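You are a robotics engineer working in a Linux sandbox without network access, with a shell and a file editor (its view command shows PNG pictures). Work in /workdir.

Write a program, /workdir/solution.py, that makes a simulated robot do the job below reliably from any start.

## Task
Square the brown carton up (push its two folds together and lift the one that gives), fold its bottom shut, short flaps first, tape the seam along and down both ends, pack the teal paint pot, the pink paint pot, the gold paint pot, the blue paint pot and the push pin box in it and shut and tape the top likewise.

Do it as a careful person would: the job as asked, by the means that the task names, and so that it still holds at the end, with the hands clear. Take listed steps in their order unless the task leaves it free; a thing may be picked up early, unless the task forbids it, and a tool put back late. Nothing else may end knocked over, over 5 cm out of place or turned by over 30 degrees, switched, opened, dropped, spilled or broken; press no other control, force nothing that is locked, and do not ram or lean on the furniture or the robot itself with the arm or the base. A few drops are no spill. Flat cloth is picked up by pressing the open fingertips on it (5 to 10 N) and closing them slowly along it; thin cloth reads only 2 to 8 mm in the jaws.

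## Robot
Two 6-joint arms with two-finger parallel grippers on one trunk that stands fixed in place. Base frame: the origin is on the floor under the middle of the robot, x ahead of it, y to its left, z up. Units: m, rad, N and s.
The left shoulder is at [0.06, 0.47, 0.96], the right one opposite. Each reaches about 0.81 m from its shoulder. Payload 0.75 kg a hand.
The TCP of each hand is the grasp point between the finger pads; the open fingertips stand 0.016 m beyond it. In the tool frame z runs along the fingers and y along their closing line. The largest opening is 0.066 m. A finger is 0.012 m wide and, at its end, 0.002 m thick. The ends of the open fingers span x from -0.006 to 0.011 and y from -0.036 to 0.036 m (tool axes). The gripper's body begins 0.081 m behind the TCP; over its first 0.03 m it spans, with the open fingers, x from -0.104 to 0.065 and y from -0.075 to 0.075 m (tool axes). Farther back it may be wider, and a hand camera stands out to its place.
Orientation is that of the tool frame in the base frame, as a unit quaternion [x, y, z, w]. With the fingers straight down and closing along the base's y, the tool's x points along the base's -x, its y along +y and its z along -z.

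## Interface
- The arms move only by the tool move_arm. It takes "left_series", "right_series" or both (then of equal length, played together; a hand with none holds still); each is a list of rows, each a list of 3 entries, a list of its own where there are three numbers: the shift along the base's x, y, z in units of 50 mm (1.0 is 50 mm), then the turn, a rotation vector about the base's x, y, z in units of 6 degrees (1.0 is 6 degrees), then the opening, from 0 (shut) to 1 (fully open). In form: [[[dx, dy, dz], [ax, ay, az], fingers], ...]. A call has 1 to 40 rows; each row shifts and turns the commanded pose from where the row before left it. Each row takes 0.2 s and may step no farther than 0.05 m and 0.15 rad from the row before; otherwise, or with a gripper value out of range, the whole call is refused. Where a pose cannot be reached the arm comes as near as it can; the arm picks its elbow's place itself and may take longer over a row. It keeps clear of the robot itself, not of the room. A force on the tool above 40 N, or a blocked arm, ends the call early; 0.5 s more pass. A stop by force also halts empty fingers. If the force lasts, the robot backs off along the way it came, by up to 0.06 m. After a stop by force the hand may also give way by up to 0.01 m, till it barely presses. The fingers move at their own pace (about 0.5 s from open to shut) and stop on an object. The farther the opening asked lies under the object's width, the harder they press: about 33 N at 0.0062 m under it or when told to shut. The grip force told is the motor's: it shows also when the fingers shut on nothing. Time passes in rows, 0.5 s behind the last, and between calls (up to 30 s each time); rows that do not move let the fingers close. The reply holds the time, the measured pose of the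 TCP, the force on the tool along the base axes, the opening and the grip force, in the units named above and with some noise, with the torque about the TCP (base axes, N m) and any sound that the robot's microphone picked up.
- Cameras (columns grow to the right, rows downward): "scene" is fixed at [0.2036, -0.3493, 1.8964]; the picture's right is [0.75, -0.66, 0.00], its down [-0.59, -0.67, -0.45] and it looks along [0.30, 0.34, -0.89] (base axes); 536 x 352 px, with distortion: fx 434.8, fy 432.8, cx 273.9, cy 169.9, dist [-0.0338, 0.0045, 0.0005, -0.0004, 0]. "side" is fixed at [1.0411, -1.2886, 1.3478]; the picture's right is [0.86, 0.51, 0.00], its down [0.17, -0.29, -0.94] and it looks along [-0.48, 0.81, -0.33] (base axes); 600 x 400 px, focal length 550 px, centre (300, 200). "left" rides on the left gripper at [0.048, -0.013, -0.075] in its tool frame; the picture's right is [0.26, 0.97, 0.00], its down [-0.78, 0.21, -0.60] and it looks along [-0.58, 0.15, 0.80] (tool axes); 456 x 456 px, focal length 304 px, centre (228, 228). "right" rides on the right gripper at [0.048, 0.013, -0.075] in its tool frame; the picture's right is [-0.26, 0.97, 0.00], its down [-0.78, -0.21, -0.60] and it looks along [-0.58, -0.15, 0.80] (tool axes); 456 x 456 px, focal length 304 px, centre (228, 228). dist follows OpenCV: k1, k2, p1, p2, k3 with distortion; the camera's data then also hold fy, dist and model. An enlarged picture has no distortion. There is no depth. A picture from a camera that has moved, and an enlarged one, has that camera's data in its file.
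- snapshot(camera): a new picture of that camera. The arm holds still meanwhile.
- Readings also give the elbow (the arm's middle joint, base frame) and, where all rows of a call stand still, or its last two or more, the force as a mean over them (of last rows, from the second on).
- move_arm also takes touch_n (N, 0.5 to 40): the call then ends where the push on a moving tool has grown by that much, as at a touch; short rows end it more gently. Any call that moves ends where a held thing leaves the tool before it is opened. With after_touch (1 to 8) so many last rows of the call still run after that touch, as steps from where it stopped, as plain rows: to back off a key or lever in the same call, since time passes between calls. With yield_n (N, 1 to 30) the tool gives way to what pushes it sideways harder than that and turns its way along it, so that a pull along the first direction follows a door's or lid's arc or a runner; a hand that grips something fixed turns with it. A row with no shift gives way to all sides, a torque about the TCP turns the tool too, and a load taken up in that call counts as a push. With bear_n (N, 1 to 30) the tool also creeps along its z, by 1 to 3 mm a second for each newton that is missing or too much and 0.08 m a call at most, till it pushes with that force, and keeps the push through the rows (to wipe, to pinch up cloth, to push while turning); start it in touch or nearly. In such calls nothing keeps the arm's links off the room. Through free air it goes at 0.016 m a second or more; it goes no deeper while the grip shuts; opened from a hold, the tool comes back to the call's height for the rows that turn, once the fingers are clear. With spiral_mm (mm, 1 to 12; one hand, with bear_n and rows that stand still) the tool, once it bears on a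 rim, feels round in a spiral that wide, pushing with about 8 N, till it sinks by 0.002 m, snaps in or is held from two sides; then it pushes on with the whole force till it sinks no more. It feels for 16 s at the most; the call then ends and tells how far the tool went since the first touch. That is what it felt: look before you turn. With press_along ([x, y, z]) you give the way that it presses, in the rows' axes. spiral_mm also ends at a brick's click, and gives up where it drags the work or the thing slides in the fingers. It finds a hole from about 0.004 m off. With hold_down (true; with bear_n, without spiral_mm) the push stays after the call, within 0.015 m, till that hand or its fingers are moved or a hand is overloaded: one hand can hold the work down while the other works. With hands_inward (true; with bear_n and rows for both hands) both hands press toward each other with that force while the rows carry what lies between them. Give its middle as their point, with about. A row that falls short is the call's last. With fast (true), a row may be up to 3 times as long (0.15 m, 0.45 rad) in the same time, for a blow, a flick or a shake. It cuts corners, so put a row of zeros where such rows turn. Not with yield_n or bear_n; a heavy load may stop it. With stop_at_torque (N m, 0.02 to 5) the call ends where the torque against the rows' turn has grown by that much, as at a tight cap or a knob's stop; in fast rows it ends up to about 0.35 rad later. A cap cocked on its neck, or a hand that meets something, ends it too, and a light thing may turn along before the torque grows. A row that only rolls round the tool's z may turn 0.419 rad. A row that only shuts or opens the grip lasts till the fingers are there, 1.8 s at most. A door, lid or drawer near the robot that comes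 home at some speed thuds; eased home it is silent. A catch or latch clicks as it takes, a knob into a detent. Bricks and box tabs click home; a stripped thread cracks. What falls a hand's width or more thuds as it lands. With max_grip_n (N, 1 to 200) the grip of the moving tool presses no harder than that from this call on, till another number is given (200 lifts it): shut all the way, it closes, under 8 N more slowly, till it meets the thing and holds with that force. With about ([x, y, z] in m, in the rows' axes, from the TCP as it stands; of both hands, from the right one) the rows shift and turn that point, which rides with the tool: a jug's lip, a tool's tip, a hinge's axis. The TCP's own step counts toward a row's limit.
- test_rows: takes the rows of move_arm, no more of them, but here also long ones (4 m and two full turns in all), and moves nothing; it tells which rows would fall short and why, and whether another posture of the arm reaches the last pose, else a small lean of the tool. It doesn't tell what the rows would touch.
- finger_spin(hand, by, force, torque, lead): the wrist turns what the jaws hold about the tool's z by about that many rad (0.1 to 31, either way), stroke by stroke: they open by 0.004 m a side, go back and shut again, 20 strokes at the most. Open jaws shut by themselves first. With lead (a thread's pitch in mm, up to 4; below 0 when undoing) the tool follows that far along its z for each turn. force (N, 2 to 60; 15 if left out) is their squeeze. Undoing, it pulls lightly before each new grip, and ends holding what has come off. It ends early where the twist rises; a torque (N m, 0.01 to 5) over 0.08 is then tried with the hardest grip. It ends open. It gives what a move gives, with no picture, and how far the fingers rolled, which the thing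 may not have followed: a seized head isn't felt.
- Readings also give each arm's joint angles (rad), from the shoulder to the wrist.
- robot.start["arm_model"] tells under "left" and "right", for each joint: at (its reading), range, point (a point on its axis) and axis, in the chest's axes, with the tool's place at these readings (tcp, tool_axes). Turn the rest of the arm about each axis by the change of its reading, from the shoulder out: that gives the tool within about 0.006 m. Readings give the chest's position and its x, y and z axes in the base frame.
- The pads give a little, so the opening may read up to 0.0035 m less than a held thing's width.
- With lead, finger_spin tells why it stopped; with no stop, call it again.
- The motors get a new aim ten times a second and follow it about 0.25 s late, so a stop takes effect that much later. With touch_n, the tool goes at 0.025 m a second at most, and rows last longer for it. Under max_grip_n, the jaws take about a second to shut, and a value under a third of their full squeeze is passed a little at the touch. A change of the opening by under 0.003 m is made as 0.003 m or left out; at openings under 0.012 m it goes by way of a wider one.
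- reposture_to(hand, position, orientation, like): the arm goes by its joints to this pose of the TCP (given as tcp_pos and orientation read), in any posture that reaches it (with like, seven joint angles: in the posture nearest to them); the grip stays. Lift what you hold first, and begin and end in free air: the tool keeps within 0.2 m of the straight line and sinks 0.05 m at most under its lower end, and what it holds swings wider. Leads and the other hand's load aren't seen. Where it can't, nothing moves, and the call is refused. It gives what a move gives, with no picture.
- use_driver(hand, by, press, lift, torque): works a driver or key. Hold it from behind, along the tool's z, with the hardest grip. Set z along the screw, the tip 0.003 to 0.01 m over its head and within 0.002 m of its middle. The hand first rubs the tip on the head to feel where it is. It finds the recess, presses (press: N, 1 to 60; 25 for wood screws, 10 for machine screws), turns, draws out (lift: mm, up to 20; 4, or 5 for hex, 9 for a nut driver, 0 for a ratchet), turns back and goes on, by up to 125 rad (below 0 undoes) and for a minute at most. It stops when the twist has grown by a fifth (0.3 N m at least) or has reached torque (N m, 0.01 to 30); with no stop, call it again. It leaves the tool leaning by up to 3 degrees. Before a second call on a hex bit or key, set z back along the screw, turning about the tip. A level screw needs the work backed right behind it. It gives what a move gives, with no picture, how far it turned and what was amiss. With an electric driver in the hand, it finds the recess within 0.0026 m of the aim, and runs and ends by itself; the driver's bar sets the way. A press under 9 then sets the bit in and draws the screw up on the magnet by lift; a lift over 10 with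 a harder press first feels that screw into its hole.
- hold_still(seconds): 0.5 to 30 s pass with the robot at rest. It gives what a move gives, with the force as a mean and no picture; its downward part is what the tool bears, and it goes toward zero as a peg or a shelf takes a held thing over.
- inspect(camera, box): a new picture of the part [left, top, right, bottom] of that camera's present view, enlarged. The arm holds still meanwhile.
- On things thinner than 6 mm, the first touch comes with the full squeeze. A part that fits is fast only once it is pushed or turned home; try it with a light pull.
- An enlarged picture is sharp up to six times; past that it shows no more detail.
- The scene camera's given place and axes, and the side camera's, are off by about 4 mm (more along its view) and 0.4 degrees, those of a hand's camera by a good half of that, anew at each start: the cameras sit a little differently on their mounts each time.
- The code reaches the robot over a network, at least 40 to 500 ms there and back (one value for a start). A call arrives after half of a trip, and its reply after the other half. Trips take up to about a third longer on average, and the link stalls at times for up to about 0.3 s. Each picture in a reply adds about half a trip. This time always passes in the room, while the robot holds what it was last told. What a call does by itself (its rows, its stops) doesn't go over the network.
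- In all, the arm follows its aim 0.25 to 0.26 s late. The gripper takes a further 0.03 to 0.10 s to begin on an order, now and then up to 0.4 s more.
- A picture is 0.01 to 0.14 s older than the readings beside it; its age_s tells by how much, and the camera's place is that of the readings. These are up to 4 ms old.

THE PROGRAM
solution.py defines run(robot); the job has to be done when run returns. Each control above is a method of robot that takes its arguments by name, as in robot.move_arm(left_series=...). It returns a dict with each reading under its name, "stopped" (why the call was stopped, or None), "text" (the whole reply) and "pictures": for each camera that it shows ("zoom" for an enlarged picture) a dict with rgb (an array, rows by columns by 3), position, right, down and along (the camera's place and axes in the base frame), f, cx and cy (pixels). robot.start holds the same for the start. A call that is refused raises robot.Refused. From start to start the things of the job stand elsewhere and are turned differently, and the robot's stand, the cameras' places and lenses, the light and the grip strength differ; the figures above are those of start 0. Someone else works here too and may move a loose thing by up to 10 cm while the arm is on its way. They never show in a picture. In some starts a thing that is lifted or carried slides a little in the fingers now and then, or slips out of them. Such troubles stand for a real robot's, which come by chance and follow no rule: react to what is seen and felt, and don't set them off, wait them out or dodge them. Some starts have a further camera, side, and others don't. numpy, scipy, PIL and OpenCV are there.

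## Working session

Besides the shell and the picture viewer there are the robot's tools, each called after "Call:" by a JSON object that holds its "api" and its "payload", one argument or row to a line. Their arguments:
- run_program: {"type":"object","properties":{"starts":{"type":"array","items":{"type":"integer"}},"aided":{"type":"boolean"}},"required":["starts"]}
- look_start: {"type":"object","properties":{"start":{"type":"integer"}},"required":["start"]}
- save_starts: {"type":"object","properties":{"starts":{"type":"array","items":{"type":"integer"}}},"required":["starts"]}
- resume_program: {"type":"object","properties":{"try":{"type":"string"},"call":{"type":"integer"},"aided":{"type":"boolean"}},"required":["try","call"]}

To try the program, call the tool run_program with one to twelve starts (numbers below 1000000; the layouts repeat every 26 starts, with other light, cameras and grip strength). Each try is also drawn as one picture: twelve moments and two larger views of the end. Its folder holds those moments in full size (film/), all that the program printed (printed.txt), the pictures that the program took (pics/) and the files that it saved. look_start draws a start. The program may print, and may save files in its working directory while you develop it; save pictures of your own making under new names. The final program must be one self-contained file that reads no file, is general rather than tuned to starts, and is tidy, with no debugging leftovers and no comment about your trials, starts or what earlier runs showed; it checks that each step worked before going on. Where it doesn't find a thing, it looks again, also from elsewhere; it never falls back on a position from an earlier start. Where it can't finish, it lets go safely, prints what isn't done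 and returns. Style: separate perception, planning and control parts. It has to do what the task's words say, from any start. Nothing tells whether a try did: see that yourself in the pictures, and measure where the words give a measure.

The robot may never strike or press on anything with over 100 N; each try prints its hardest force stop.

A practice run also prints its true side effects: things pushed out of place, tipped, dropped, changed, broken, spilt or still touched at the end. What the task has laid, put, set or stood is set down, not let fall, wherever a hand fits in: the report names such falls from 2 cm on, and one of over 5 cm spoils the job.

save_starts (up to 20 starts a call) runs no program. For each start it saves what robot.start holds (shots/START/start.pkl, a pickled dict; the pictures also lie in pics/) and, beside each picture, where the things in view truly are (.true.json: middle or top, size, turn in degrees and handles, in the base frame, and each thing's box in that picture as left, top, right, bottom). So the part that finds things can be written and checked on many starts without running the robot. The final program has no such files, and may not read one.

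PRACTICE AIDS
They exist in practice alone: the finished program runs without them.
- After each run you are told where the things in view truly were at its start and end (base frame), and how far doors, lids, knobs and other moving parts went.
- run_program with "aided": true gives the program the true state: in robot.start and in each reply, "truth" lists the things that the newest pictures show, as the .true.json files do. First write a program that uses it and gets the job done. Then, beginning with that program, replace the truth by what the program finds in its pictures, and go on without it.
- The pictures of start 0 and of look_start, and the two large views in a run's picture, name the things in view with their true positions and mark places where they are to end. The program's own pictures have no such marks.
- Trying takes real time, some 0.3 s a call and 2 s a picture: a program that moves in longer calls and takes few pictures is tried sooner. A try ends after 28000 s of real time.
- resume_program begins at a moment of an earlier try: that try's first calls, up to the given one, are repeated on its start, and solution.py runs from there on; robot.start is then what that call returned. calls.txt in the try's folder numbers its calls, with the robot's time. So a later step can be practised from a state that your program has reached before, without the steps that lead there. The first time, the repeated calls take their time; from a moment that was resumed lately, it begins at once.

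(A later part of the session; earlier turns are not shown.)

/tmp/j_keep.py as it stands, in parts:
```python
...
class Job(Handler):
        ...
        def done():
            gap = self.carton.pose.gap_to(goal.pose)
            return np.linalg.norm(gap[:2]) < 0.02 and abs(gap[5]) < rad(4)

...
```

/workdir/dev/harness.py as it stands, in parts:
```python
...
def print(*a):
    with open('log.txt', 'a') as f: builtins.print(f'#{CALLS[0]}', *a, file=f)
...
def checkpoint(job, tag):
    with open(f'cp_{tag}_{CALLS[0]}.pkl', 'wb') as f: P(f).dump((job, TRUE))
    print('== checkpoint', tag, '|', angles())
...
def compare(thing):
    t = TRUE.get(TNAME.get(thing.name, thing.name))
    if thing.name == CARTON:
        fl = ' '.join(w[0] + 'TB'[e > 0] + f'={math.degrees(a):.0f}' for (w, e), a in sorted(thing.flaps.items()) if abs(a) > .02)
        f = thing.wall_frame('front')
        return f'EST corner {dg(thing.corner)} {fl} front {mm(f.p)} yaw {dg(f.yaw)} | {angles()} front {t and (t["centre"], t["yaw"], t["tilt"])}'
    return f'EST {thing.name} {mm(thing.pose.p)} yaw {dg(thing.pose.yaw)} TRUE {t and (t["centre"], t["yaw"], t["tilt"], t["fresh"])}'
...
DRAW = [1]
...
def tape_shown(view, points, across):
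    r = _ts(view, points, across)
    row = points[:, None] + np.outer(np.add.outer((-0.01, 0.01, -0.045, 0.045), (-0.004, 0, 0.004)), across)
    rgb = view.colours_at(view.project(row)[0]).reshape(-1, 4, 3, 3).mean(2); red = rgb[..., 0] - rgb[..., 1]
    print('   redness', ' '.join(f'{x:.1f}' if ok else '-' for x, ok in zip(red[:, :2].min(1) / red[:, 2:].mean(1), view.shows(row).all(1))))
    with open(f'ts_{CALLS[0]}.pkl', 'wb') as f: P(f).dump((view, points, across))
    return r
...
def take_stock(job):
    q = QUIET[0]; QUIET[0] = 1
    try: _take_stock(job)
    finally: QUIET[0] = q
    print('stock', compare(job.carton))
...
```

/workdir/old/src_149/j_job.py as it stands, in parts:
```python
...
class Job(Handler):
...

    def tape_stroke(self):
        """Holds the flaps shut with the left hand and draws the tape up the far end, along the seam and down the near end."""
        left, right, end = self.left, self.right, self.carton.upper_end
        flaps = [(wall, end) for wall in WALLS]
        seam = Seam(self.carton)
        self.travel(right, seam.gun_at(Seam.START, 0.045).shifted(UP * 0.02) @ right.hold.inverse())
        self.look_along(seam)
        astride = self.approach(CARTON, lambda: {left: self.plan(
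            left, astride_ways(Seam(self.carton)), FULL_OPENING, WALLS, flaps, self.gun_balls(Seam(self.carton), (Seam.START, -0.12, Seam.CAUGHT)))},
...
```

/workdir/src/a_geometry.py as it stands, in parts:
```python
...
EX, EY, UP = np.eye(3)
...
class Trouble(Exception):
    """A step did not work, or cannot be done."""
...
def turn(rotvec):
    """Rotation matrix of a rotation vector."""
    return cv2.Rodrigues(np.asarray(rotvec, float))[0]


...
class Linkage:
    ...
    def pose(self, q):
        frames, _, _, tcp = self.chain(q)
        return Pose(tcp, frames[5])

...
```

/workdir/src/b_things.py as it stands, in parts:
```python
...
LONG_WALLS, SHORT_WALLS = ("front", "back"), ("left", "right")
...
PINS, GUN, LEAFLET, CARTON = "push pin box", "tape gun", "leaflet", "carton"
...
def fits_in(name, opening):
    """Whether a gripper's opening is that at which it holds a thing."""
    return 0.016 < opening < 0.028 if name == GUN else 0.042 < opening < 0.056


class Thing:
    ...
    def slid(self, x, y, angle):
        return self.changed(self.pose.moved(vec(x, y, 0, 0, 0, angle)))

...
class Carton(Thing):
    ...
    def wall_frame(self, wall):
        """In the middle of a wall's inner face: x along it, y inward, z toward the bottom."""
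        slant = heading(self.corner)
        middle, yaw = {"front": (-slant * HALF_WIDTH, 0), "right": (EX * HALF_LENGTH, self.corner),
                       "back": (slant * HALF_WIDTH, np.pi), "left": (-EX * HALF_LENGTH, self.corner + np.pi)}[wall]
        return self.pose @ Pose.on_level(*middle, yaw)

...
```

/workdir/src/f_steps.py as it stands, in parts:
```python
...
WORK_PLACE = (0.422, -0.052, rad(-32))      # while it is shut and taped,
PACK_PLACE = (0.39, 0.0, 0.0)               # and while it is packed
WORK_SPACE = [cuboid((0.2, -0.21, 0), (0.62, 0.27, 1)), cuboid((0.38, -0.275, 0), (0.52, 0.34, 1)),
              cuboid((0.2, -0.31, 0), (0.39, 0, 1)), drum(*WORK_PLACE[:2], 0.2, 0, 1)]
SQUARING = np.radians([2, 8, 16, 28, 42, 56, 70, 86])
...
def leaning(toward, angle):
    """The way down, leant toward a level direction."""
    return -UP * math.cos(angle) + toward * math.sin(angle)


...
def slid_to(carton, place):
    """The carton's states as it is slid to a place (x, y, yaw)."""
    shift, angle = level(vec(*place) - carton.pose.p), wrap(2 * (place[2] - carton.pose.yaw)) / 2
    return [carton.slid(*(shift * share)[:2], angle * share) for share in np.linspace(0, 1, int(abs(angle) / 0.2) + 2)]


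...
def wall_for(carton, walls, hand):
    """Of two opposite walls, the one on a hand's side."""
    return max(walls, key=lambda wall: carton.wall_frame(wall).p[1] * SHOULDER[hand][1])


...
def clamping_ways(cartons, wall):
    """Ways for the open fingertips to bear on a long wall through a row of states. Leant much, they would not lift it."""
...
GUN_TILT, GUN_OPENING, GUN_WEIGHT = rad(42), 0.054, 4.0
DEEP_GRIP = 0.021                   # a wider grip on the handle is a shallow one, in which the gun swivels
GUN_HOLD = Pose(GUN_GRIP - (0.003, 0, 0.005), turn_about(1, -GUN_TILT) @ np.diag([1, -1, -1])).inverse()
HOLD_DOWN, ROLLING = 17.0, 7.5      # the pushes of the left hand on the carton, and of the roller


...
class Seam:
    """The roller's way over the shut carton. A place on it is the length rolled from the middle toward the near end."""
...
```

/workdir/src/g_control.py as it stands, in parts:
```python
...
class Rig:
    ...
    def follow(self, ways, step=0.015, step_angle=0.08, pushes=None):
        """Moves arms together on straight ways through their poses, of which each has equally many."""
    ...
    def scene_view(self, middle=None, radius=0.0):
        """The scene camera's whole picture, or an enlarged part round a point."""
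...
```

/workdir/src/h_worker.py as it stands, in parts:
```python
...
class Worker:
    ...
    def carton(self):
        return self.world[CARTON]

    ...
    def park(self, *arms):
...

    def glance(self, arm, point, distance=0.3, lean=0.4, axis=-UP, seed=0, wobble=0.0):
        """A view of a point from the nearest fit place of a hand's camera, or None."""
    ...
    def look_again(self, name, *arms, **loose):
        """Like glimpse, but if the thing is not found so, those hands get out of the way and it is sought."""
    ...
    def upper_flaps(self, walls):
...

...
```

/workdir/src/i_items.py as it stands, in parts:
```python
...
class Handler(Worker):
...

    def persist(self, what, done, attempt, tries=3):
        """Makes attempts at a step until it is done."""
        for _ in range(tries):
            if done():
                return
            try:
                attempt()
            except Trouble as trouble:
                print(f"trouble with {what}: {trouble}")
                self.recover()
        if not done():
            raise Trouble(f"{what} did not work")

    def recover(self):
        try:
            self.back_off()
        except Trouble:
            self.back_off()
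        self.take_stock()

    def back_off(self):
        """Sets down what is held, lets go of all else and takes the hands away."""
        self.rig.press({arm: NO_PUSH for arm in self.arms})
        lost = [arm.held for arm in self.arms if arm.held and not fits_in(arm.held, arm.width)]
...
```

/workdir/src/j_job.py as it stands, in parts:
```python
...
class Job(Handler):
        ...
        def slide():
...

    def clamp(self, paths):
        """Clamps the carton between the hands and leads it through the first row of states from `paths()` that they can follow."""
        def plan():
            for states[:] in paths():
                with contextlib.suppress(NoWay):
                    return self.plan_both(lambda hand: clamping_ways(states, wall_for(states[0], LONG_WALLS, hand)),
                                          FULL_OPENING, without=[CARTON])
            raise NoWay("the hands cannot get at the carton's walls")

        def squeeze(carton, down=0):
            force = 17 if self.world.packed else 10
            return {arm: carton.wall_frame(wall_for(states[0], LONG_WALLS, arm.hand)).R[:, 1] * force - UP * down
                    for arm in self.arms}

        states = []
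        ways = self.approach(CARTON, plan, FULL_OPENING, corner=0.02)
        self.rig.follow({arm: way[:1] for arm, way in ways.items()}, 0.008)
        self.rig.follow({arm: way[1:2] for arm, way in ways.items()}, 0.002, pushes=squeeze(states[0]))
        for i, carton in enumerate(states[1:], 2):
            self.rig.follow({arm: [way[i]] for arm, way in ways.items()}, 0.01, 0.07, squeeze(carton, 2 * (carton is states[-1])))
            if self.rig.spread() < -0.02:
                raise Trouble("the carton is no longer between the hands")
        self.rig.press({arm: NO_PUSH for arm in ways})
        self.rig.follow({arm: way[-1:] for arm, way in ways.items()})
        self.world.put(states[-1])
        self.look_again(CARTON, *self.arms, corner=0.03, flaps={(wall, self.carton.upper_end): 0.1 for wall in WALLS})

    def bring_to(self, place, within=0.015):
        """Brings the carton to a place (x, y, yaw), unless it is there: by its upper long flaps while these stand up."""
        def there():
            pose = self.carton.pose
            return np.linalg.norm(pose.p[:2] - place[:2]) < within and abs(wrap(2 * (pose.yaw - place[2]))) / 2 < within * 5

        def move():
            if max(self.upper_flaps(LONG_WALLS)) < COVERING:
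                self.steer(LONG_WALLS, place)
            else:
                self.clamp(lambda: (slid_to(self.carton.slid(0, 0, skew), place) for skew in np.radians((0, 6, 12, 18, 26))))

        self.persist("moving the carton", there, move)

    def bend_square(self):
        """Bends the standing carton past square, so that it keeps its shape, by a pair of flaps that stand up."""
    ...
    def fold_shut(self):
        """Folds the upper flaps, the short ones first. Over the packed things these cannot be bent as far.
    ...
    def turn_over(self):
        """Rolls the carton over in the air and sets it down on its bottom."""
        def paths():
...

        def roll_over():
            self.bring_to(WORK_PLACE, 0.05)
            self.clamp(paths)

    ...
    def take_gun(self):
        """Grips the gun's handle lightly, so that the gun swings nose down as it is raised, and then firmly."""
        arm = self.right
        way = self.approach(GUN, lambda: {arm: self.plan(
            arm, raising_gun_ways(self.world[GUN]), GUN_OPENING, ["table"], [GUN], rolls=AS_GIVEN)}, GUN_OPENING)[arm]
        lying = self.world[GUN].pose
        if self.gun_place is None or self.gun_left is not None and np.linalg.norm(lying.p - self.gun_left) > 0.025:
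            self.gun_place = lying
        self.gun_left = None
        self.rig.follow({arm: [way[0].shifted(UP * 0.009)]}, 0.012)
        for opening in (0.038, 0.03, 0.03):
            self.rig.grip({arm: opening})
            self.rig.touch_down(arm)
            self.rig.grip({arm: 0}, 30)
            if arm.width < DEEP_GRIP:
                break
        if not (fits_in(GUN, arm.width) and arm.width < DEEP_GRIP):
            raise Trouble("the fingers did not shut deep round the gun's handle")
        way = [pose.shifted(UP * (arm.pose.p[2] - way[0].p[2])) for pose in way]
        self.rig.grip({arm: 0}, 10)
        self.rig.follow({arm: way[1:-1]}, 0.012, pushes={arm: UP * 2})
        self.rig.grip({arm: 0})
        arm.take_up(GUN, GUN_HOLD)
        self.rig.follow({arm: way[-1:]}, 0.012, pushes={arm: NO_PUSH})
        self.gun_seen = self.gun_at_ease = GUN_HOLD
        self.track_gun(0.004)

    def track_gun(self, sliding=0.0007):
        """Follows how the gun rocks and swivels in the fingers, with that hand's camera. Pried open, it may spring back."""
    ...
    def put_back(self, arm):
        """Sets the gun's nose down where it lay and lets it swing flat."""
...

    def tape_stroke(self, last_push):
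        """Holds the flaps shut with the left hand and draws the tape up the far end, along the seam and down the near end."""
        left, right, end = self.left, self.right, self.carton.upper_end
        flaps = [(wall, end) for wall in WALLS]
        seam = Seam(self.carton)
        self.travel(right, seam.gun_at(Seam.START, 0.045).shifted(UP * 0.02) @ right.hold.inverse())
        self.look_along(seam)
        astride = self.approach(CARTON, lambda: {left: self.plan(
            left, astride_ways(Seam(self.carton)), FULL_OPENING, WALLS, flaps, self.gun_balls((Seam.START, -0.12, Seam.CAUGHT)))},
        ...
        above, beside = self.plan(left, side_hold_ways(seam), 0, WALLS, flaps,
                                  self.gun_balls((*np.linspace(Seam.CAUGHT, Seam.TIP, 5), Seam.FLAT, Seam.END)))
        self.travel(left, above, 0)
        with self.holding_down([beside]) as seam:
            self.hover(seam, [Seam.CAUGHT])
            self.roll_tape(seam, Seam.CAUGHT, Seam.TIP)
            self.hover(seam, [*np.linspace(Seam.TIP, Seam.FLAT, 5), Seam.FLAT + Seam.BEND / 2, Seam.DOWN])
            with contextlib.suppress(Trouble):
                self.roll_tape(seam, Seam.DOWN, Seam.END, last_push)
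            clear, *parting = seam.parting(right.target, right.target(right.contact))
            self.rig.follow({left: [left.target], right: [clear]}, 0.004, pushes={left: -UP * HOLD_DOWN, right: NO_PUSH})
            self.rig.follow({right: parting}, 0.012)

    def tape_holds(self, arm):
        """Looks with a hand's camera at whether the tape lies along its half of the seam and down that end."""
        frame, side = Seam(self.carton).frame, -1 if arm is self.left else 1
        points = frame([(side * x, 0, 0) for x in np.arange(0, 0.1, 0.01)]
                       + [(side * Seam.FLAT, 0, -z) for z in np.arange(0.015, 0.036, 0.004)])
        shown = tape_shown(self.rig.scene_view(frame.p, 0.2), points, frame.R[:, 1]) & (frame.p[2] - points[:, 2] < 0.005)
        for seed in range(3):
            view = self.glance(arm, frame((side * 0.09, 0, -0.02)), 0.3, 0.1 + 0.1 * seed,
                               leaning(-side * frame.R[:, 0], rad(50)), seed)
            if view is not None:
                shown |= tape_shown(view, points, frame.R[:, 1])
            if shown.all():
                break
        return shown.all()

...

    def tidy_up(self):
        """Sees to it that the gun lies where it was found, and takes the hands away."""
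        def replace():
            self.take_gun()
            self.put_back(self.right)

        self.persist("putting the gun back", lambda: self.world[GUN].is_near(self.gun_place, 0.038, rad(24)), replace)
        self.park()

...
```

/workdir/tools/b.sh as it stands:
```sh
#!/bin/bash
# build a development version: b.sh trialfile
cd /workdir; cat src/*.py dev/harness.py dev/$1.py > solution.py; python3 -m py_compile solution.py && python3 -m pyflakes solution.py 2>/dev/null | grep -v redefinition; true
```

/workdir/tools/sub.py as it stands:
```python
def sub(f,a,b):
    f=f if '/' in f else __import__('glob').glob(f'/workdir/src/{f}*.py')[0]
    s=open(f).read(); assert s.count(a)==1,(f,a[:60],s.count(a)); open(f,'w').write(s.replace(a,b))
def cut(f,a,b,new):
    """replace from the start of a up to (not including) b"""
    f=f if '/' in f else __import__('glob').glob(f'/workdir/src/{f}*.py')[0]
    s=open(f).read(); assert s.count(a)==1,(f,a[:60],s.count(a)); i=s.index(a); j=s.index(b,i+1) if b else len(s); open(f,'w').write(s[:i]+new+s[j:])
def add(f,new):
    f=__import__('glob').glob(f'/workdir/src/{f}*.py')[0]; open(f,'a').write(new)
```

```bash
cd /workdir; cat > /tmp/e1.py <<'EOF'
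from sub import *
# recovering
sub('i','''    def persist(self, what, done, attempt, tries=3):
        """Makes attempts at a step until it is done."""
        for _ in range(tries):
            if done():
                return
            try:
                attempt()
            except Trouble as trouble:
                print(f"trouble with {what}: {trouble}")
                self.recover()
        if not done():
            raise Trouble(f"{what} did not work")

    def recover(self):
        try:
            self.back_off()
        except Trouble:
            self.back_off()
        self.take_stock()
''','''    def persist(self, what, done, attempt, tries=3):
        """Makes attempts at a step until it is done."""
        for _ in range(tries):
            if done():
                return
            with self.recovering(what):
                attempt()
        if not done():
            raise Trouble(f"{what} did not work")

    @contextlib.contextmanager
    def recovering(self, what):
        """After a mishap in a step, the hands are cleared and the carton is looked over."""
        try:
            yield
        except Trouble as trouble:
            print(f"trouble with {what}: {trouble}")
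            try:
                self.back_off()
            except Trouble:
                self.back_off()
            self.take_stock()
''')
sub('b','0.016 < opening < 0.028 if name == GUN','0.016 < opening < 0.04 if name == GUN')
sub('f','''DEEP_GRIP = 0.021                   # a wider grip on the handle is a shallow one, in which the gun swivels
''','''DEEP_GRIP = 0.021                   # a wider grip on the handle is a shallow one, in which the gun swivels,
PRIED_GRIP = 0.028                  # and at this one the gun is about to be levered out of the fingers
''')
sub('f','''HOLD_DOWN, ROLLING = 17.0, 7.5      # the pushes of the left hand on the carton, and of the roller
''','''HOLD_DOWN = 17.0                    # the push of the left hand on the carton,
ROLLING, LAST_ROLLING = 7.5, 6.5    # and that of the roller: lighter on the near end, where it pries the gun
''')
sub('f','''PACK_PLACE = (0.39, 0.0, 0.0)               # and while it is packed
''','''PACK_PLACE = (0.39, 0.0, 0.0)               # and while it is packed
TURNING_PLACES = [(0.42, -0.02, rad(yaw)) for yaw in (40, 130)]     # where the hands change walls as they turn it round
''')
sub('j','''    def clamp(self, paths):
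        """Clamps the carton between the hands and leads it through the first row of states from `paths()` that they can follow."""
''','''    def clamp(self, walls, paths):
        """Clamps two walls between the hands and leads the carton through the first row of states from `paths()` that suits them."""
''')
sub('j','clamping_ways(states, wall_for(states[0], LONG_WALLS, hand))','clamping_ways(states, wall_for(states[0], walls, hand))')
sub('j','''            return {arm: carton.wall_frame(wall_for(states[0], LONG_WALLS, arm.hand)).R[:, 1] * force - UP * down
                    for arm in self.arms}
''','''            return {arm: carton.wall_frame(wall_for(states[0], walls, arm.hand)).R[:, 1] * force - UP * down for arm in self.arms}
''')
sub('j','''    def bring_to(self, place, within=0.015):
        """Brings the carton to a place (x, y, yaw), unless it is there: by its upper long flaps while these stand up."""
''','''    def slide(self, walls, place):
        """Slides the carton to a place. Walls that face away from the hands are met askew, which turns them."""
        self.clamp(walls, lambda: (slid_to(self.carton.slid(0, 0, skew), place) for skew in np.radians((0, 6, 12, 18, 26))))

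    def bring_to(self, place, within=0.015):
        """Brings the carton to a place (x, y, yaw), unless it is there: by its upper long flaps while these stand up."""
''')
sub('j','''            else:
                self.clamp(lambda: (slid_to(self.carton.slid(0, 0, skew), place) for skew in np.radians((0, 6, 12, 18, 26))))

        self.persist("moving the carton", there, move)
''','''            elif rad(30) < self.carton.pose.yaw % np.pi < rad(120):
                self.slide(SHORT_WALLS, TURNING_PLACES[1])
            else:
                self.slide(LONG_WALLS, place)

        self.persist("moving the carton", there, move, 4)

    def turn_round(self):
        """Slides the shut carton so far round that the way back to its place completes a half turn."""
        self.slide(LONG_WALLS, TURNING_PLACES[0])
        self.bring_to(WORK_PLACE)
''')
sub('j','self.clamp(paths)','self.clamp(LONG_WALLS, paths)')
sub('j','''        arm = self.right
        if place < Seam.FLAT:
            self.track_gun()
''','''        arm = self.right
        if arm.width > PRIED_GRIP:
            raise Trouble("the gun is being levered out of the fingers")
        if place < Seam.FLAT:
            self.track_gun()
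''')
sub('j','def tape_stroke(self, last_push):','def tape_stroke(self):')
sub('j','Seam.DOWN, Seam.END, last_push)','Seam.DOWN, Seam.END, LAST_ROLLING)')
cut('j','    def tape_holds(self, arm):','    def tidy_up(self):','''    def look_at_tape(self, arm):
        """Gives whether a hand's camera shows tape all along its half of the seam, and whether down that end."""
        frame, side = Seam(self.carton).frame, -1 if arm is self.left else 1
        points = frame([(side * x, 0, 0) for x in np.arange(0, 0.1, 0.01)]
                       + [(side * Seam.FLAT, 0, -z) for z in np.arange(0.015, 0.036, 0.004)])
        on_top = frame.p[2] - points[:, 2] < 0.005
        shown = tape_shown(self.rig.scene_view(frame.p, 0.2), points, frame.R[:, 1]) & on_top
        for seed in range(3):
            view = self.glance(arm, frame((side * 0.09, 0, -0.02)), 0.3, 0.1 + 0.1 * seed,
                               leaning(-side * frame.R[:, 0], rad(50)), seed)
            if view is not None:
                shown |= tape_shown(view, points, frame.R[:, 1])
            if shown.all():
                break
        self.park(arm)
        return shown[on_top].all(), shown[~on_top].all()

    def tape(self):
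        """Tapes the upper seam and puts the gun back. If the near end stays bare, it is turned away, where the gun works best."""
        end = self.carton.upper_end

        def attempt():
            self.fold_shut()
            self.bring_to(WORK_PLACE, 0.025)
            self.persist("taking the gun", lambda: self.right.held == GUN, self.take_gun, 4)
            with self.recovering("drawing the tape"):
                self.tape_stroke()
                self.put_back(self.right)
            self.park()
            self.look_again(CARTON, flaps={(wall, end): 0.1 for wall in LONG_WALLS})
            if min(self.upper_flaps(LONG_WALLS)) < rad(80):
                raise Trouble("the tape does not keep the flaps shut")
            (near_half, near_end), (far_half, far_end) = map(self.look_at_tape, self.arms)
            if far_end and not near_end:
                self.turn_round()
            if not (near_half and near_end and far_half and far_end):
                raise Trouble("the tape does not lie all along the seam and down both ends")
            self.taped.add(end)

        self.persist("taping the seam", lambda: end in self.taped, attempt, 6)

''')
EOF
PYTHONPATH=$PYTHONPATH:tools python3 /tmp/e1.py; cat dev/t.py; echo ----; cat dev/all.py; echo ----; cat dev/harness.py; ls runs/157_start132/*.pkl
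```

```text
RESUME=[('152_start116','surveyed'),('152_start105','over'),('152_start115','top')]
def trial(job):
    DRAW[0]=0; QUIET[0]=0
    if job.carton.corner<.3: STOCK[0]=1; all_steps(job,1,3)
    elif not job.world.packed: all_steps(job,5,6)
    else:
        all_steps(job,7,8)
        if job.taped=={1,-1}:
            job.bring_to((.52,-.13,rad(-20))); job.take_stock(); job.bring_to(WORK_PLACE)
----
RESUME=None
def trial(job):
    DRAW[0]=0; QUIET[0]=1
    all_steps(job)
----


# ---------------------------------------------------------------- development harness
import builtins, glob, io, pickle, time, traceback
np.set_printoptions(precision=3, suppress=True, linewidth=200)
CALLS = [0]; TRUE = {}; REC = []; JOB = [None]
def print(*a):
    with open('log.txt', 'a') as f: builtins.print(f'#{CALLS[0]}', *a, file=f)
def mm(v): return ' '.join(f'{x*1e3:.1f}' for x in np.ravel(v))
def m0(v): return ' '.join(f'{x*1e3:.0f}' for x in np.ravel(v))
def dg(v): return ' '.join(f'{math.degrees(x):.1f}' for x in np.ravel(v))
def angles():
    t = TRUE.get('brown carton inside', {})
    return 'TRUE ' + ' '.join(n.split()[2][0] + n.split()[3][0].upper() + f"={t['now']:.0f}" for n, t in sorted(TRUE.items()) if 'now' in t and t['fresh'] and abs(t['now']) > 1 and 'back wall' not in n)
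class Spy:
    def __init__(s, r): s._r = r; s.start = r.start; s.Refused = r.Refused
    def __getattr__(s, n):
        f = getattr(s._r, n)
        def g(**kw):
            CALLS[0] += 1; r = f(**kw)
            if 'truth' in r:
                for t in TRUE.values(): t['fresh'] = False
                TRUE.update({t['name']: {**t, 'fresh': True} for t in r['truth']})
            ex = [l for l in r['text'].split('\n') if l.startswith('heard')]
            if ex or r.get('stopped'): print('   ', *ex, r.get('stopped') or '')
            if n == 'move_arm' and JOB[0]:
                for a in JOB[0].arms:
                    if a.hand + '_series' in kw:
                        a.read(r); REC.append((CALLS[0], a.hand, a.goal, a.q, a.nominal.joints([a.aim])[0], a.heading, a.push, a.force, r[a.hand + '_wrist_torque'], len(kw[a.hand + '_series'])))
                        if VERBOSE[0]:
                            g = a.target.gap_to(a.pose)
                            print('     ', a.hand[0], 'p', ' '.join(f'{x*1e3:.0f}' for x in a.pose.p), '| off', mm(g[:3]), '|', dg(g[3:]), '| push', a.push.round(0), 'F', a.force.round(0), 'w', mm(a.width))
                if VERBOSE[0] > 1: print('     ', angles())
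            return r
        return g
VERBOSE = [0]
class P(pickle.Pickler):
    def persistent_id(s, o):
        if isinstance(o, Spy): return 'robot'
        if isinstance(o, type) and globals().get(o.__name__) is o: return o.__name__
class U(pickle.Unpickler):
    def persistent_load(s, i): return s.robot if i == 'robot' else globals()[i]
def checkpoint(job, tag):
    with open(f'cp_{tag}_{CALLS[0]}.pkl', 'wb') as f: P(f).dump((job, TRUE))
    print('== checkpoint', tag, '|', angles())
def restore(robot, run, tag):
    f = sorted(glob.glob(f'/workdir/runs/{run}*/cp_{tag}_*.pkl'))[0]
    u = U(open(f, 'rb')); u.robot = robot; job, t = u.load(); TRUE.update(t); CALLS[0] = int(f.split('_')[-1][:-4]); return job
TNAME = {GUN: 'red tape gun', CARTON: 'brown carton', LEAFLET: 'carton leaflet'}
def compare(thing):
    t = TRUE.get(TNAME.get(thing.name, thing.name))
    if thing.name == CARTON:
        fl = ' '.join(w[0] + 'TB'[e > 0] + f'={math.degrees(a):.0f}' for (w, e), a in sorted(thing.flaps.items()) if abs(a) > .02)
        f = thing.wall_frame('front')
        return f'EST corner {dg(thing.corner)} {fl} front {mm(f.p)} yaw {dg(f.yaw)} | {angles()} front {t and (t["centre"], t["yaw"], t["tilt"])}'
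    return f'EST {thing.name} {mm(thing.pose.p)} yaw {dg(thing.pose.yaw)} TRUE {t and (t["centre"], t["yaw"], t["tilt"], t["fresh"])}'
_measure = measure
def measure(views, thing, *a, **k):
    out, fit = _measure(views, thing, *a, **k)
    FITS.append(fit.matched)
    gunfit = {'measure_held', 'track_gun', 'fitted', 'measure_pried', 'best_fit'} & {sys._getframe(1).f_code.co_name, sys._getframe(2).f_code.co_name}
    if not QUIET[0] and not gunfit: print('   measure', f'share {fit.share:.2f} of {fit.seen}', compare(out))
    if DRAW[0] > 1:
        with open(f'm_{CALLS[0]:03d}_{thing.name[:4]}.pkl', 'wb') as f: P(f).dump((views, thing, a, k, TRUE))
    if DRAW[0] and not gunfit:
        for i, v in enumerate(views):
            im = np.clip(v.rgb[..., ::-1] * 300, 0, 255).astype('uint8').copy()
            o = Outline(v, v.pose, Boxes(out.boxes() + [Box(b.name, b.pose, b.half, None, b.drum) for b in a[0]]))
            if len(o.index):
                for p, inner, d, c in zip(o.pixels, o.inner, *o.search(v, np.full(len(o.index), 4.))):
                    cv2.circle(im, tuple(int(round(x * 8)) for x in p), 10, ((255, 128, 0) if inner else (0, 255, 0)) if abs(d) < 2 and c > .15 else (0, 0, 255), -1, cv2.LINE_AA, 3)
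            cv2.imwrite(f'fit_{CALLS[0]:03d}_{thing.name[:4]}{i}.png', im)
    return out, fit
DRAW = [1]
def side(job, point, radius, cam='side'):
    P0 = job.rig.pics.get(cam)
    if P0 is None: return
    v = View(P0, camera_pose(P0)); px, d = v.project(vec(*point)); k = radius * v.focal / d
    job.rig.robot.inspect(camera=cam, box=[int(x) for x in (*np.clip(px - k, 0, v.size - 20), *np.clip(px + k, 20, v.size))])
def run(robot):
    robot = Spy(robot); t0 = time.process_time()
    if RESUME:
        def clock(run, tag):
            f = sorted(glob.glob(f'/workdir/runs/{run}*/cp_{tag}_*.pkl'))[0]; n = f.split('_')[-1][:-4]
            return [float(l.split()[1]) for l in open(f.rsplit('/', 1)[0] + '/calls.txt') if l.split()[0] == n][0]
        job = restore(robot, *(RESUME if isinstance(RESUME, tuple) else min(RESUME, key=lambda r: abs(clock(*r) - robot.start['clock']))))
    else:
        job = Job(robot); job.rig.pics = {k: v for k, v in robot.start['pictures'].items() if k in ('side', 'scene')}
    JOB[0] = job
    try: trial(job)
    except Exception: print(traceback.format_exc())
    print('end, cpu', round(time.process_time() - t0, 1), angles()); pickle.dump(REC, open('rec.pkl', 'wb'))
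angles_ = angles
side_ = side
def gun_truth(G0):
    from scipy.optimize import least_squares
    t = TRUE['red tape gun']; c = vec(*t['centre']); hd = vec(*t['handles'][0]) - c
    def res(v):
        G = turn(v) @ G0
        return np.r_[(G @ [-.0931, -.0176, 0] - hd) / .0006, (math.degrees(math.acos(np.clip(G[2, 2], -1, 1))) - t['tilt']) / .4, wrap(math.atan2(G[1, 0], G[0, 0]) - rad(t['yaw'])) * math.hypot(G[0, 0], G[1, 0]) / .006, v * .5]
    return Pose(c, turn(least_squares(res, np.zeros(3)).x) @ G0)
def gun_true_(job, seam=None):
    if not TRUE.get('red tape gun', {}).get('fresh'): return ''
    est = job.right.pose @ job.right.hold; g = gun_truth(est.R); h = g.inverse() @ job.right.pose
    out = f'| hold {mm(h.p)} rot {dg(rotvec_of(h.R @ np.diag([1., -1, -1])))}'
    if seam:
        t = TRUE['brown carton']; yaw = rad(t['yaw']); c = vec(*t['centre']); f = Pose.on_level(*c + heading(yaw + np.pi / 2) * (HALF_WIDTH + BOARD / 2) + UP * (LONG_HINGE + BOARD / 2), yaw)
        if np.linalg.norm(f.p - seam.frame.p) > .05: f = Pose.on_level(*c - heading(yaw + np.pi / 2) * (HALF_WIDTH + BOARD / 2) + UP * (LONG_HINGE + BOARD / 2), yaw)
        out = f'| T {m0(f.inverse()(g(ROLLER)))} psi {math.degrees(math.atan2(-g.R[:, 0] @ seam.frame.R[:, 0], -g.R[2, 0])):.0f} C {m0(f.p[:2])} {t["yaw"]:.0f} sw {math.degrees(math.asin(g.R[:, 0] @ seam.frame.R[:, 1])):.1f}/{math.degrees(math.asin(est.R[:, 0] @ seam.frame.R[:, 1])):.1f} grip {m0(f.inverse()(g(GUN_GRIP))[1])}/{m0(seam.frame.inverse()(est(GUN_GRIP))[1])}'
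    else: out += f' EST {mm(job.right.hold.inverse().p)} rot {dg(rotvec_of(job.right.hold.inverse().R @ np.diag([1., -1, -1])))}'
    return out
def _wrap(cls, name, after=None, before=None):
    f = getattr(cls, name)
    def g(self, *a, **k):
        if before: before(self, *a, **k)
        r = f(self, *a, **k)
        if after: after(self, r, *a, **k)
        return r
    setattr(cls, name, g)
def _short(a): return ' '.join(x if isinstance(x, str) else x.hand if isinstance(x, Arm) else '' for x in a)
for _n in 'lay_straight open_out stand_up steer fold_pair fold_long_flaps press_shut clamp take_stock put_in nudge shift_item take_gun tape_stroke put_back back_off search'.split():
    _wrap(Job, _n, before=lambda s, *a, _n=_n, **k: print('>', _n, _short(a), '|', angles()))
_wrap(Job, 'tape_holds', after=lambda s, r, arm: print('tape_holds', arm.hand, r))
_wrap(Job, 'take_gun', after=lambda s, r: print('gun taken', mm(s.right.width), gun_true_(s)))
_wrap(Job, 'look_at_gun', after=lambda s, r, *a: print('gun seen', r, gun_true_(s), 'fit', *HELD))
HELD = []; _mh = measure_held
def measure_held(*a):
    r = _mh(*a); HELD[:] = r[1].matched, r[1].seen; return r
def _tr(s, r, *a):
    if TRACK[0]: print('   track', dg(rotvec_of(s.gun_seen.inverse().R @ np.diag([1., -1, -1]))), m0(s.gun_seen.inverse().p), FITS[-5:])
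TRACK = [0]; FITS = []
_wrap(Job, 'watch_gun', after=lambda s, r, place, *a: place >= Seam.FLAT and print('gun seen', None, gun_true_(s), 'fit', max(FITS[-len(a[0]) if a else -1:])))
_wrap(Job, 'track_gun', after=_tr)
_wrap(Job, 'look_at_load', after=lambda s, r, arm: print('hold', mm(arm.hold.p), dg(rotvec_of(arm.hold.R)), mm(arm.width), TRUE.get(arm.held, {}).get('tilt')))
_wrap(Rig, 'drive', after=lambda s, r, *a: print('     drive', mm(r), [round(float(np.linalg.norm(a.push)), 1) for a in s.arms.values()], angles(), TRUE.get('brown carton', {}).get('centre'), TRUE.get('brown carton', {}).get('yaw'), TRUE.get('brown carton', {}).get('tilt')))
def _follow(s, r, ways, *a, **k):
    job = JOB[0]
    if s.right in ways and s.right.held == GUN and 'brown carton' in TRUE and True:
        seam = Seam(job.carton)
        if np.linalg.norm(s.right.pose(s.right.contact) - seam.frame.p) < .17:
            print('     tape', m0(seam.frame.inverse()(s.right.pose(s.right.contact))), m0(s.right.width), gun_true_(job, seam))
    elif len(ways) == 2 and np.any(s.left.push) and np.any(s.right.push) and sys._getframe(2).f_code.co_name in ("squeeze", "clamp"):
        t = TRUE.get('brown carton', {})
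        print('     span', mm(np.linalg.norm(s.right.pose.p - s.left.pose.p) - np.linalg.norm(s.right.target.p - s.left.target.p)), angles(), t.get('centre'), t.get('tilt'))
import sys
_ts = tape_shown
def tape_shown(view, points, across):
    r = _ts(view, points, across)
    row = points[:, None] + np.outer(np.add.outer((-0.01, 0.01, -0.045, 0.045), (-0.004, 0, 0.004)), across)
    rgb = view.colours_at(view.project(row)[0]).reshape(-1, 4, 3, 3).mean(2); red = rgb[..., 0] - rgb[..., 1]
    print('   redness', ' '.join(f'{x:.1f}' if ok else '-' for x, ok in zip(red[:, :2].min(1) / red[:, 2:].mean(1), view.shows(row).all(1))))
    with open(f'ts_{CALLS[0]}.pkl', 'wb') as f: P(f).dump((view, points, across))
    return r
_wrap(Rig, 'follow', after=_follow)
TAGS = 'surveyed square bottom btaped over packed top done tidy'.split()
def all_steps(job, first=0, last=9):
    for k, (what, step) in list(enumerate(job.steps()))[first:last]:
        t0 = time.process_time()
        try: step()
        except Trouble:
            print('FAILED', what, traceback.format_exc()); job.back_off(); return
        print('done:', what, 'cpu', round(time.process_time() - t0)); checkpoint(job, TAGS[k])
        if STOCK[0] and k: stock_test(job, k)
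STOCK = [0]; QUIET = [0]
_take_stock = Job.take_stock
def take_stock(job):
    q = QUIET[0]; QUIET[0] = 1
    try: _take_stock(job)
    finally: QUIET[0] = q
    print('stock', compare(job.carton))
Job.take_stock = take_stock
def stock_test(job, k):
    job.park(); keep = dict(job.world.things); c = job.carton; t0 = time.process_time()
    job.world.put(c.slid(.03, -.02, .1).changed(flaps={(w, c.upper_end): rad(58 if w == 'front' else 90 if k in (1, 2, 4, 5, 6) else 0) for w in WALLS}))
    print('STOCK TEST', compare(c))
    try: job.take_stock()
    except Trouble as e: print('stock FAILS', e)
    job.world.things = keep; print('stock cpu', round(time.process_time() - t0))
_drive = Rig.drive
def _drive2(s, *a):
    r = _drive(s, *a); job = JOB[0]
    if r > .009 and sys._getframe(1).f_code.co_name == 'push_flaps':
        print('LAG pictures', angles())
        for a_ in job.arms: s.hand_view(a_)
        s.scene_view(job.carton.pose.p, .12); side(job, job.carton.pose.p + UP * .07, .12)
        with open(f'lag_{CALLS[0]}.pkl', 'wb') as f: P(f).dump((job, TRUE))
    return r
Rig.drive = _drive2
runs/157_start132/cp_bottom_275.pkl
runs/157_start132/cp_btaped_452.pkl
runs/157_start132/cp_done_1048.pkl
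runs/157_start132/cp_over_482.pkl
runs/157_start132/cp_packed_747.pkl
runs/157_start132/cp_square_122.pkl
runs/157_start132/cp_surveyed_33.pkl
runs/157_start132/cp_tidy_1048.pkl
runs/157_start132/cp_top_882.pkl
runs/157_start132/rec.pkl
runs/157_start132/ts_1041.pkl
runs/157_start132/ts_1043.pkl
runs/157_start132/ts_1045.pkl
runs/157_start132/ts_1047.pkl
runs/157_start132/ts_445.pkl
runs/157_start132/ts_447.pkl
runs/157_start132/ts_449.pkl
runs/157_start132/ts_451.pkl
```

```bash
cd /workdir; sed -i "s/_wrap(Job, 'tape_holds', after=lambda s, r, arm: print('tape_holds', arm.hand, r))/_wrap(Job, 'look_at_tape', after=lambda s, r, arm: print('tape_holds', arm.hand, r))/" dev/harness.py
cat > dev/t.py <<'EOF'
RESUME=[('157_start132','btaped'),('157_start132','done')]
def trial(job):
    DRAW[0]=0; QUIET[0]=0
    job.turn_round()
    print('TURNED', compare(job.carton))
    checkpoint(job,'turned')
    job.taped.discard(job.carton.upper_end)
    job.tape()
    print('TAPED', compare(job.carton))
    if job.world.packed: job.tidy_up()
    else: job.turn_over()
EOF
tools/b.sh t
```

```text
(no output)
```

Call:
{"api": "resume_program", "payload": {
  "try": "157_start132",
  "call": 452,
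  "aided": true
}}

```text
start 132: the program ran to its end; ended at 830 s after 0 calls; force stops 0; side effects: none; picture: runs/158_start132/film.png
truly, at the start (base frame, m): brown carton middle [0.451, 0.098, 0.742], turned -80.0 degrees; teal paint pot middle [0.704, 0.212, 0.76], turned -116.0 degrees; brown carton inside top [0.409, 0.091, 0.818], turned -80.0 degrees; pink paint pot middle [0.598, 0.367, 0.76], turned -60.0 degrees; gold paint pot middle [0.68, -0.13, 0.76], turned -95.0 degrees; blue paint pot middle [0.653, -0.289, 0.76], turned -70.0 degrees; push pin box middle [0.525, 0.275, 0.757], turned -87.0 degrees; brown carton left bottom flap middle [0.364, 0.113, 0.748], turned to 0.0 degrees (shut 90.0, open 0.0); brown carton left wall middle [0.445, 0.128, 0.748], turned to 2.0 degrees (shut 90.0, open 0.0); brown carton front bottom flap middle [0.366, 0.083, 0.742], turned to 0.0 degrees (shut 90.0, open 0.0); brown carton left top flap middle [0.526, 0.142, 0.748], turned to 0.0 degrees (shut 90.0, open 0.0); brown carton front top flap middle [0.536, 0.113, 0.742], turned to 0.0 degrees (shut 90.0, open 0.0); brown carton back bottom flap middle [0.392, -0.065, 0.751], turned to 0.0 degrees (shut 90.0, open 0.0); brown carton back wall middle [0.477, -0.05, 0.751], turned to 178.0 degrees (shut 90.0, open 0.0); brown carton back top flap middle [0.562, -0.034, 0.751], turned to 0.0 degrees (shut 90.0, open 0.0); red tape gun middle [0.566, -0.412, 0.769], turned 4.0 degrees
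truly, at the end (base frame, m): brown carton middle [0.398, -0.125, 0.864], turned -31.0 degrees; teal paint pot middle [0.704, 0.212, 0.76], turned -116.0 degrees; brown carton inside top [0.438, -0.059, 0.906], turned -31.0 degrees; pink paint pot middle [0.598, 0.367, 0.76], turned -60.0 degrees; gold paint pot middle [0.68, -0.13, 0.76], turned -95.0 degrees; blue paint pot middle [0.653, -0.289, 0.76], turned -70.0 degrees; push pin box middle [0.502, 0.41, 0.757], turned -51.0 degrees; red tape gun middle [0.569, -0.413, 0.769], turned -16.0 degrees
truly, parts that move: brown carton left bottom flap turns from 90 (shut) to 0 (open) degrees: 0 at the start, -0.9 to 136.7 on the way, 90 at the end; brown carton left wall turns from 90 (shut) to 0 (open) degrees: 2 at the start, 2 to 135 on the way, 87.4 at the end; brown carton front bottom flap turns from 90 (shut) to 0 (open) degrees: 0 at the start, -4.2 to 90.3 on the way, 90.1 at the end; brown carton left top flap turns from 90 (shut) to 0 (open) degrees: 0 at the start, -1.3 to 0 on the way, -1 at the end; brown carton front top flap turns from 90 (shut) to 0 (open) degrees: 0 at the start, -1.2 to 3.5 on the way, 1.1 at the end; brown carton back bottom flap turns from 90 (shut) to 0 (open) degrees: 0 at the start, -9.3 to 90.3 on the way, 90.3 at the end; brown carton back wall turns from 90 (shut) to 0 (open) degrees: 178 at the start, 45 to 178 on the way, 92.6 at the end; brown carton back top flap turns from 90 (shut) to 0 (open) degrees: 0 at the start, -1.2 to 2.1 on the way, 0.4 at the end
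```

Call:
{"api": "resume_program", "payload": {
  "try": "157_start132",
  "call": 1048,
  "aided": true
}}

```text
start 132: the program ran to its end; ended at 1865 s after 0 calls; force stops 0; side effects: none; picture: runs/159_start132/film.png
truly, at the start (base frame, m): brown carton middle [0.451, 0.098, 0.742], turned -80.0 degrees; teal paint pot middle [0.704, 0.212, 0.76], turned -116.0 degrees; brown carton inside top [0.409, 0.091, 0.818], turned -80.0 degrees; pink paint pot middle [0.598, 0.367, 0.76], turned -60.0 degrees; gold paint pot middle [0.68, -0.13, 0.76], turned -95.0 degrees; blue paint pot middle [0.653, -0.289, 0.76], turned -70.0 degrees; push pin box middle [0.525, 0.275, 0.757], turned -87.0 degrees; brown carton left bottom flap middle [0.364, 0.113, 0.748], turned to 0.0 degrees (shut 90.0, open 0.0); brown carton left wall middle [0.445, 0.128, 0.748], turned to 2.0 degrees (shut 90.0, open 0.0); brown carton front bottom flap middle [0.366, 0.083, 0.742], turned to 0.0 degrees (shut 90.0, open 0.0); brown carton left top flap middle [0.526, 0.142, 0.748], turned to 0.0 degrees (shut 90.0, open 0.0); brown carton front top flap middle [0.536, 0.113, 0.742], turned to 0.0 degrees (shut 90.0, open 0.0); brown carton back bottom flap middle [0.392, -0.065, 0.751], turned to 0.0 degrees (shut 90.0, open 0.0); brown carton back wall middle [0.477, -0.05, 0.751], turned to 178.0 degrees (shut 90.0, open 0.0); brown carton back top flap middle [0.562, -0.034, 0.751], turned to 0.0 degrees (shut 90.0, open 0.0); red tape gun middle [0.566, -0.412, 0.769], turned 4.0 degrees
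truly, at the end (base frame, m): brown carton middle [0.395, -0.117, 0.79], turned 151.0 degrees; teal paint pot middle [0.345, -0.04, 0.767], turned 155.0 degrees; pink paint pot middle [0.483, -0.112, 0.767], turned 173.0 degrees; gold paint pot middle [0.376, 0.021, 0.767], turned -18.0 degrees; push pin box middle [0.427, -0.056, 0.764], turned 21.0 degrees; red tape gun middle [0.565, -0.417, 0.769], turned -9.0 degrees
truly, parts that move: brown carton left bottom flap turns from 90 (shut) to 0 (open) degrees: 0 at the start, 0 to 90 on the way, 89.7 at the end; brown carton left wall turns from 90 (shut) to 0 (open) degrees: 2 at the start, 2 to 88.2 on the way, 88.2 at the end; brown carton front bottom flap turns from 90 (shut) to 0 (open) degrees: 0 at the start, 0 to 90.1 on the way, 90 at the end; brown carton left top flap turns from 90 (shut) to 0 (open) degrees: 0 at the start, -1 to 125 on the way, 90 at the end; brown carton front top flap turns from 90 (shut) to 0 (open) degrees: 0 at the start, -48.4 to 90.3 on the way, 90.2 at the end; brown carton back bottom flap turns from 90 (shut) to 0 (open) degrees: 0 at the start, 0 to 90.3 on the way, 90 at the end; brown carton back wall turns from 90 (shut) to 0 (open) degrees: 178 at the start, 91.8 to 178 on the way, 91.8 at the end; brown carton back top flap turns from 90 (shut) to 0 (open) degrees: 0 at the start, -47.9 to 90.3 on the way, 90.3 at the end
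```

```bash
cd /workdir; for r in 158 159; do echo == $r; grep -v "  tape \|gun seen\|redness\|drive" runs/${r}_start132/log.txt | cut -c1-230 | head -60; done
```

```text
== 158
#452 > clamp   | TRUE 
#452 Traceback (most recent call last):
  File "solution.py", line 2774, in run
    try: trial(job)
         ~~~~~^^^^^
  File "solution.py", line 2876, in trial
    job.turn_round()
    ~~~~~~~~~~~~~~^^
  File "solution.py", line 2197, in turn_round
    self.slide(LONG_WALLS, TURNING_PLACES[0])
    ~~~~~~~~~~^^^^^^^^^^^^^^^^^^^^^^^^^^^^^^^
  File "solution.py", line 2177, in slide
    self.clamp(walls, lambda: (slid_to(self.carton.slid(0, 0, skew), place) for skew in np.radians((0, 6, 12, 18, 26))))
    ~~~~~~~~~~^^^^^^^^^^^^^^^^^^^^^^^^^^^^^^^^^^^^^^^^^^^^^^^^^^^^^^^^^^^^^^^^^^^^^^^^^^^^^^^^^^^^^^^^^^^^^^^^^^^^^^^^^^
  File "solution.py", line 2800, in g
    r = f(self, *a, **k)
  File "solution.py", line 2163, in clamp
    ways = self.approach(CARTON, plan, FULL_OPENING, corner=0.02)
  File "solution.py", line 1880, in approach
    ways, steady = plan(), False
                   ~~~~^^
  File "solution.py", line 2156, in plan
    raise NoWay("the hands cannot get at the carton's walls")
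<run_path>.NoWay: the hands cannot get at the carton's walls

#452 end, cpu 0.4 TRUE 
== 159
#1048 > clamp   | TRUE 
#1048 Traceback (most recent call last):
  File "solution.py", line 2774, in run
    try: trial(job)
         ~~~~~^^^^^
  File "solution.py", line 2876, in trial
    job.turn_round()
    ~~~~~~~~~~~~~~^^
  File "solution.py", line 2197, in turn_round
    self.slide(LONG_WALLS, TURNING_PLACES[0])
    ~~~~~~~~~~^^^^^^^^^^^^^^^^^^^^^^^^^^^^^^^
  File "solution.py", line 2177, in slide
    self.clamp(walls, lambda: (slid_to(self.carton.slid(0, 0, skew), place) for skew in np.radians((0, 6, 12, 18, 26))))
    ~~~~~~~~~~^^^^^^^^^^^^^^^^^^^^^^^^^^^^^^^^^^^^^^^^^^^^^^^^^^^^^^^^^^^^^^^^^^^^^^^^^^^^^^^^^^^^^^^^^^^^^^^^^^^^^^^^^^
  File "solution.py", line 2800, in g
    r = f(self, *a, **k)
  File "solution.py", line 2163, in clamp
    ways = self.approach(CARTON, plan, FULL_OPENING, corner=0.02)
  File "solution.py", line 1880, in approach
    ways, steady = plan(), False
                   ~~~~^^
  File "solution.py", line 2156, in plan
    raise NoWay("the hands cannot get at the carton's walls")
<run_path>.NoWay: the hands cannot get at the carton's walls

#1048 end, cpu 0.2 TRUE 
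```

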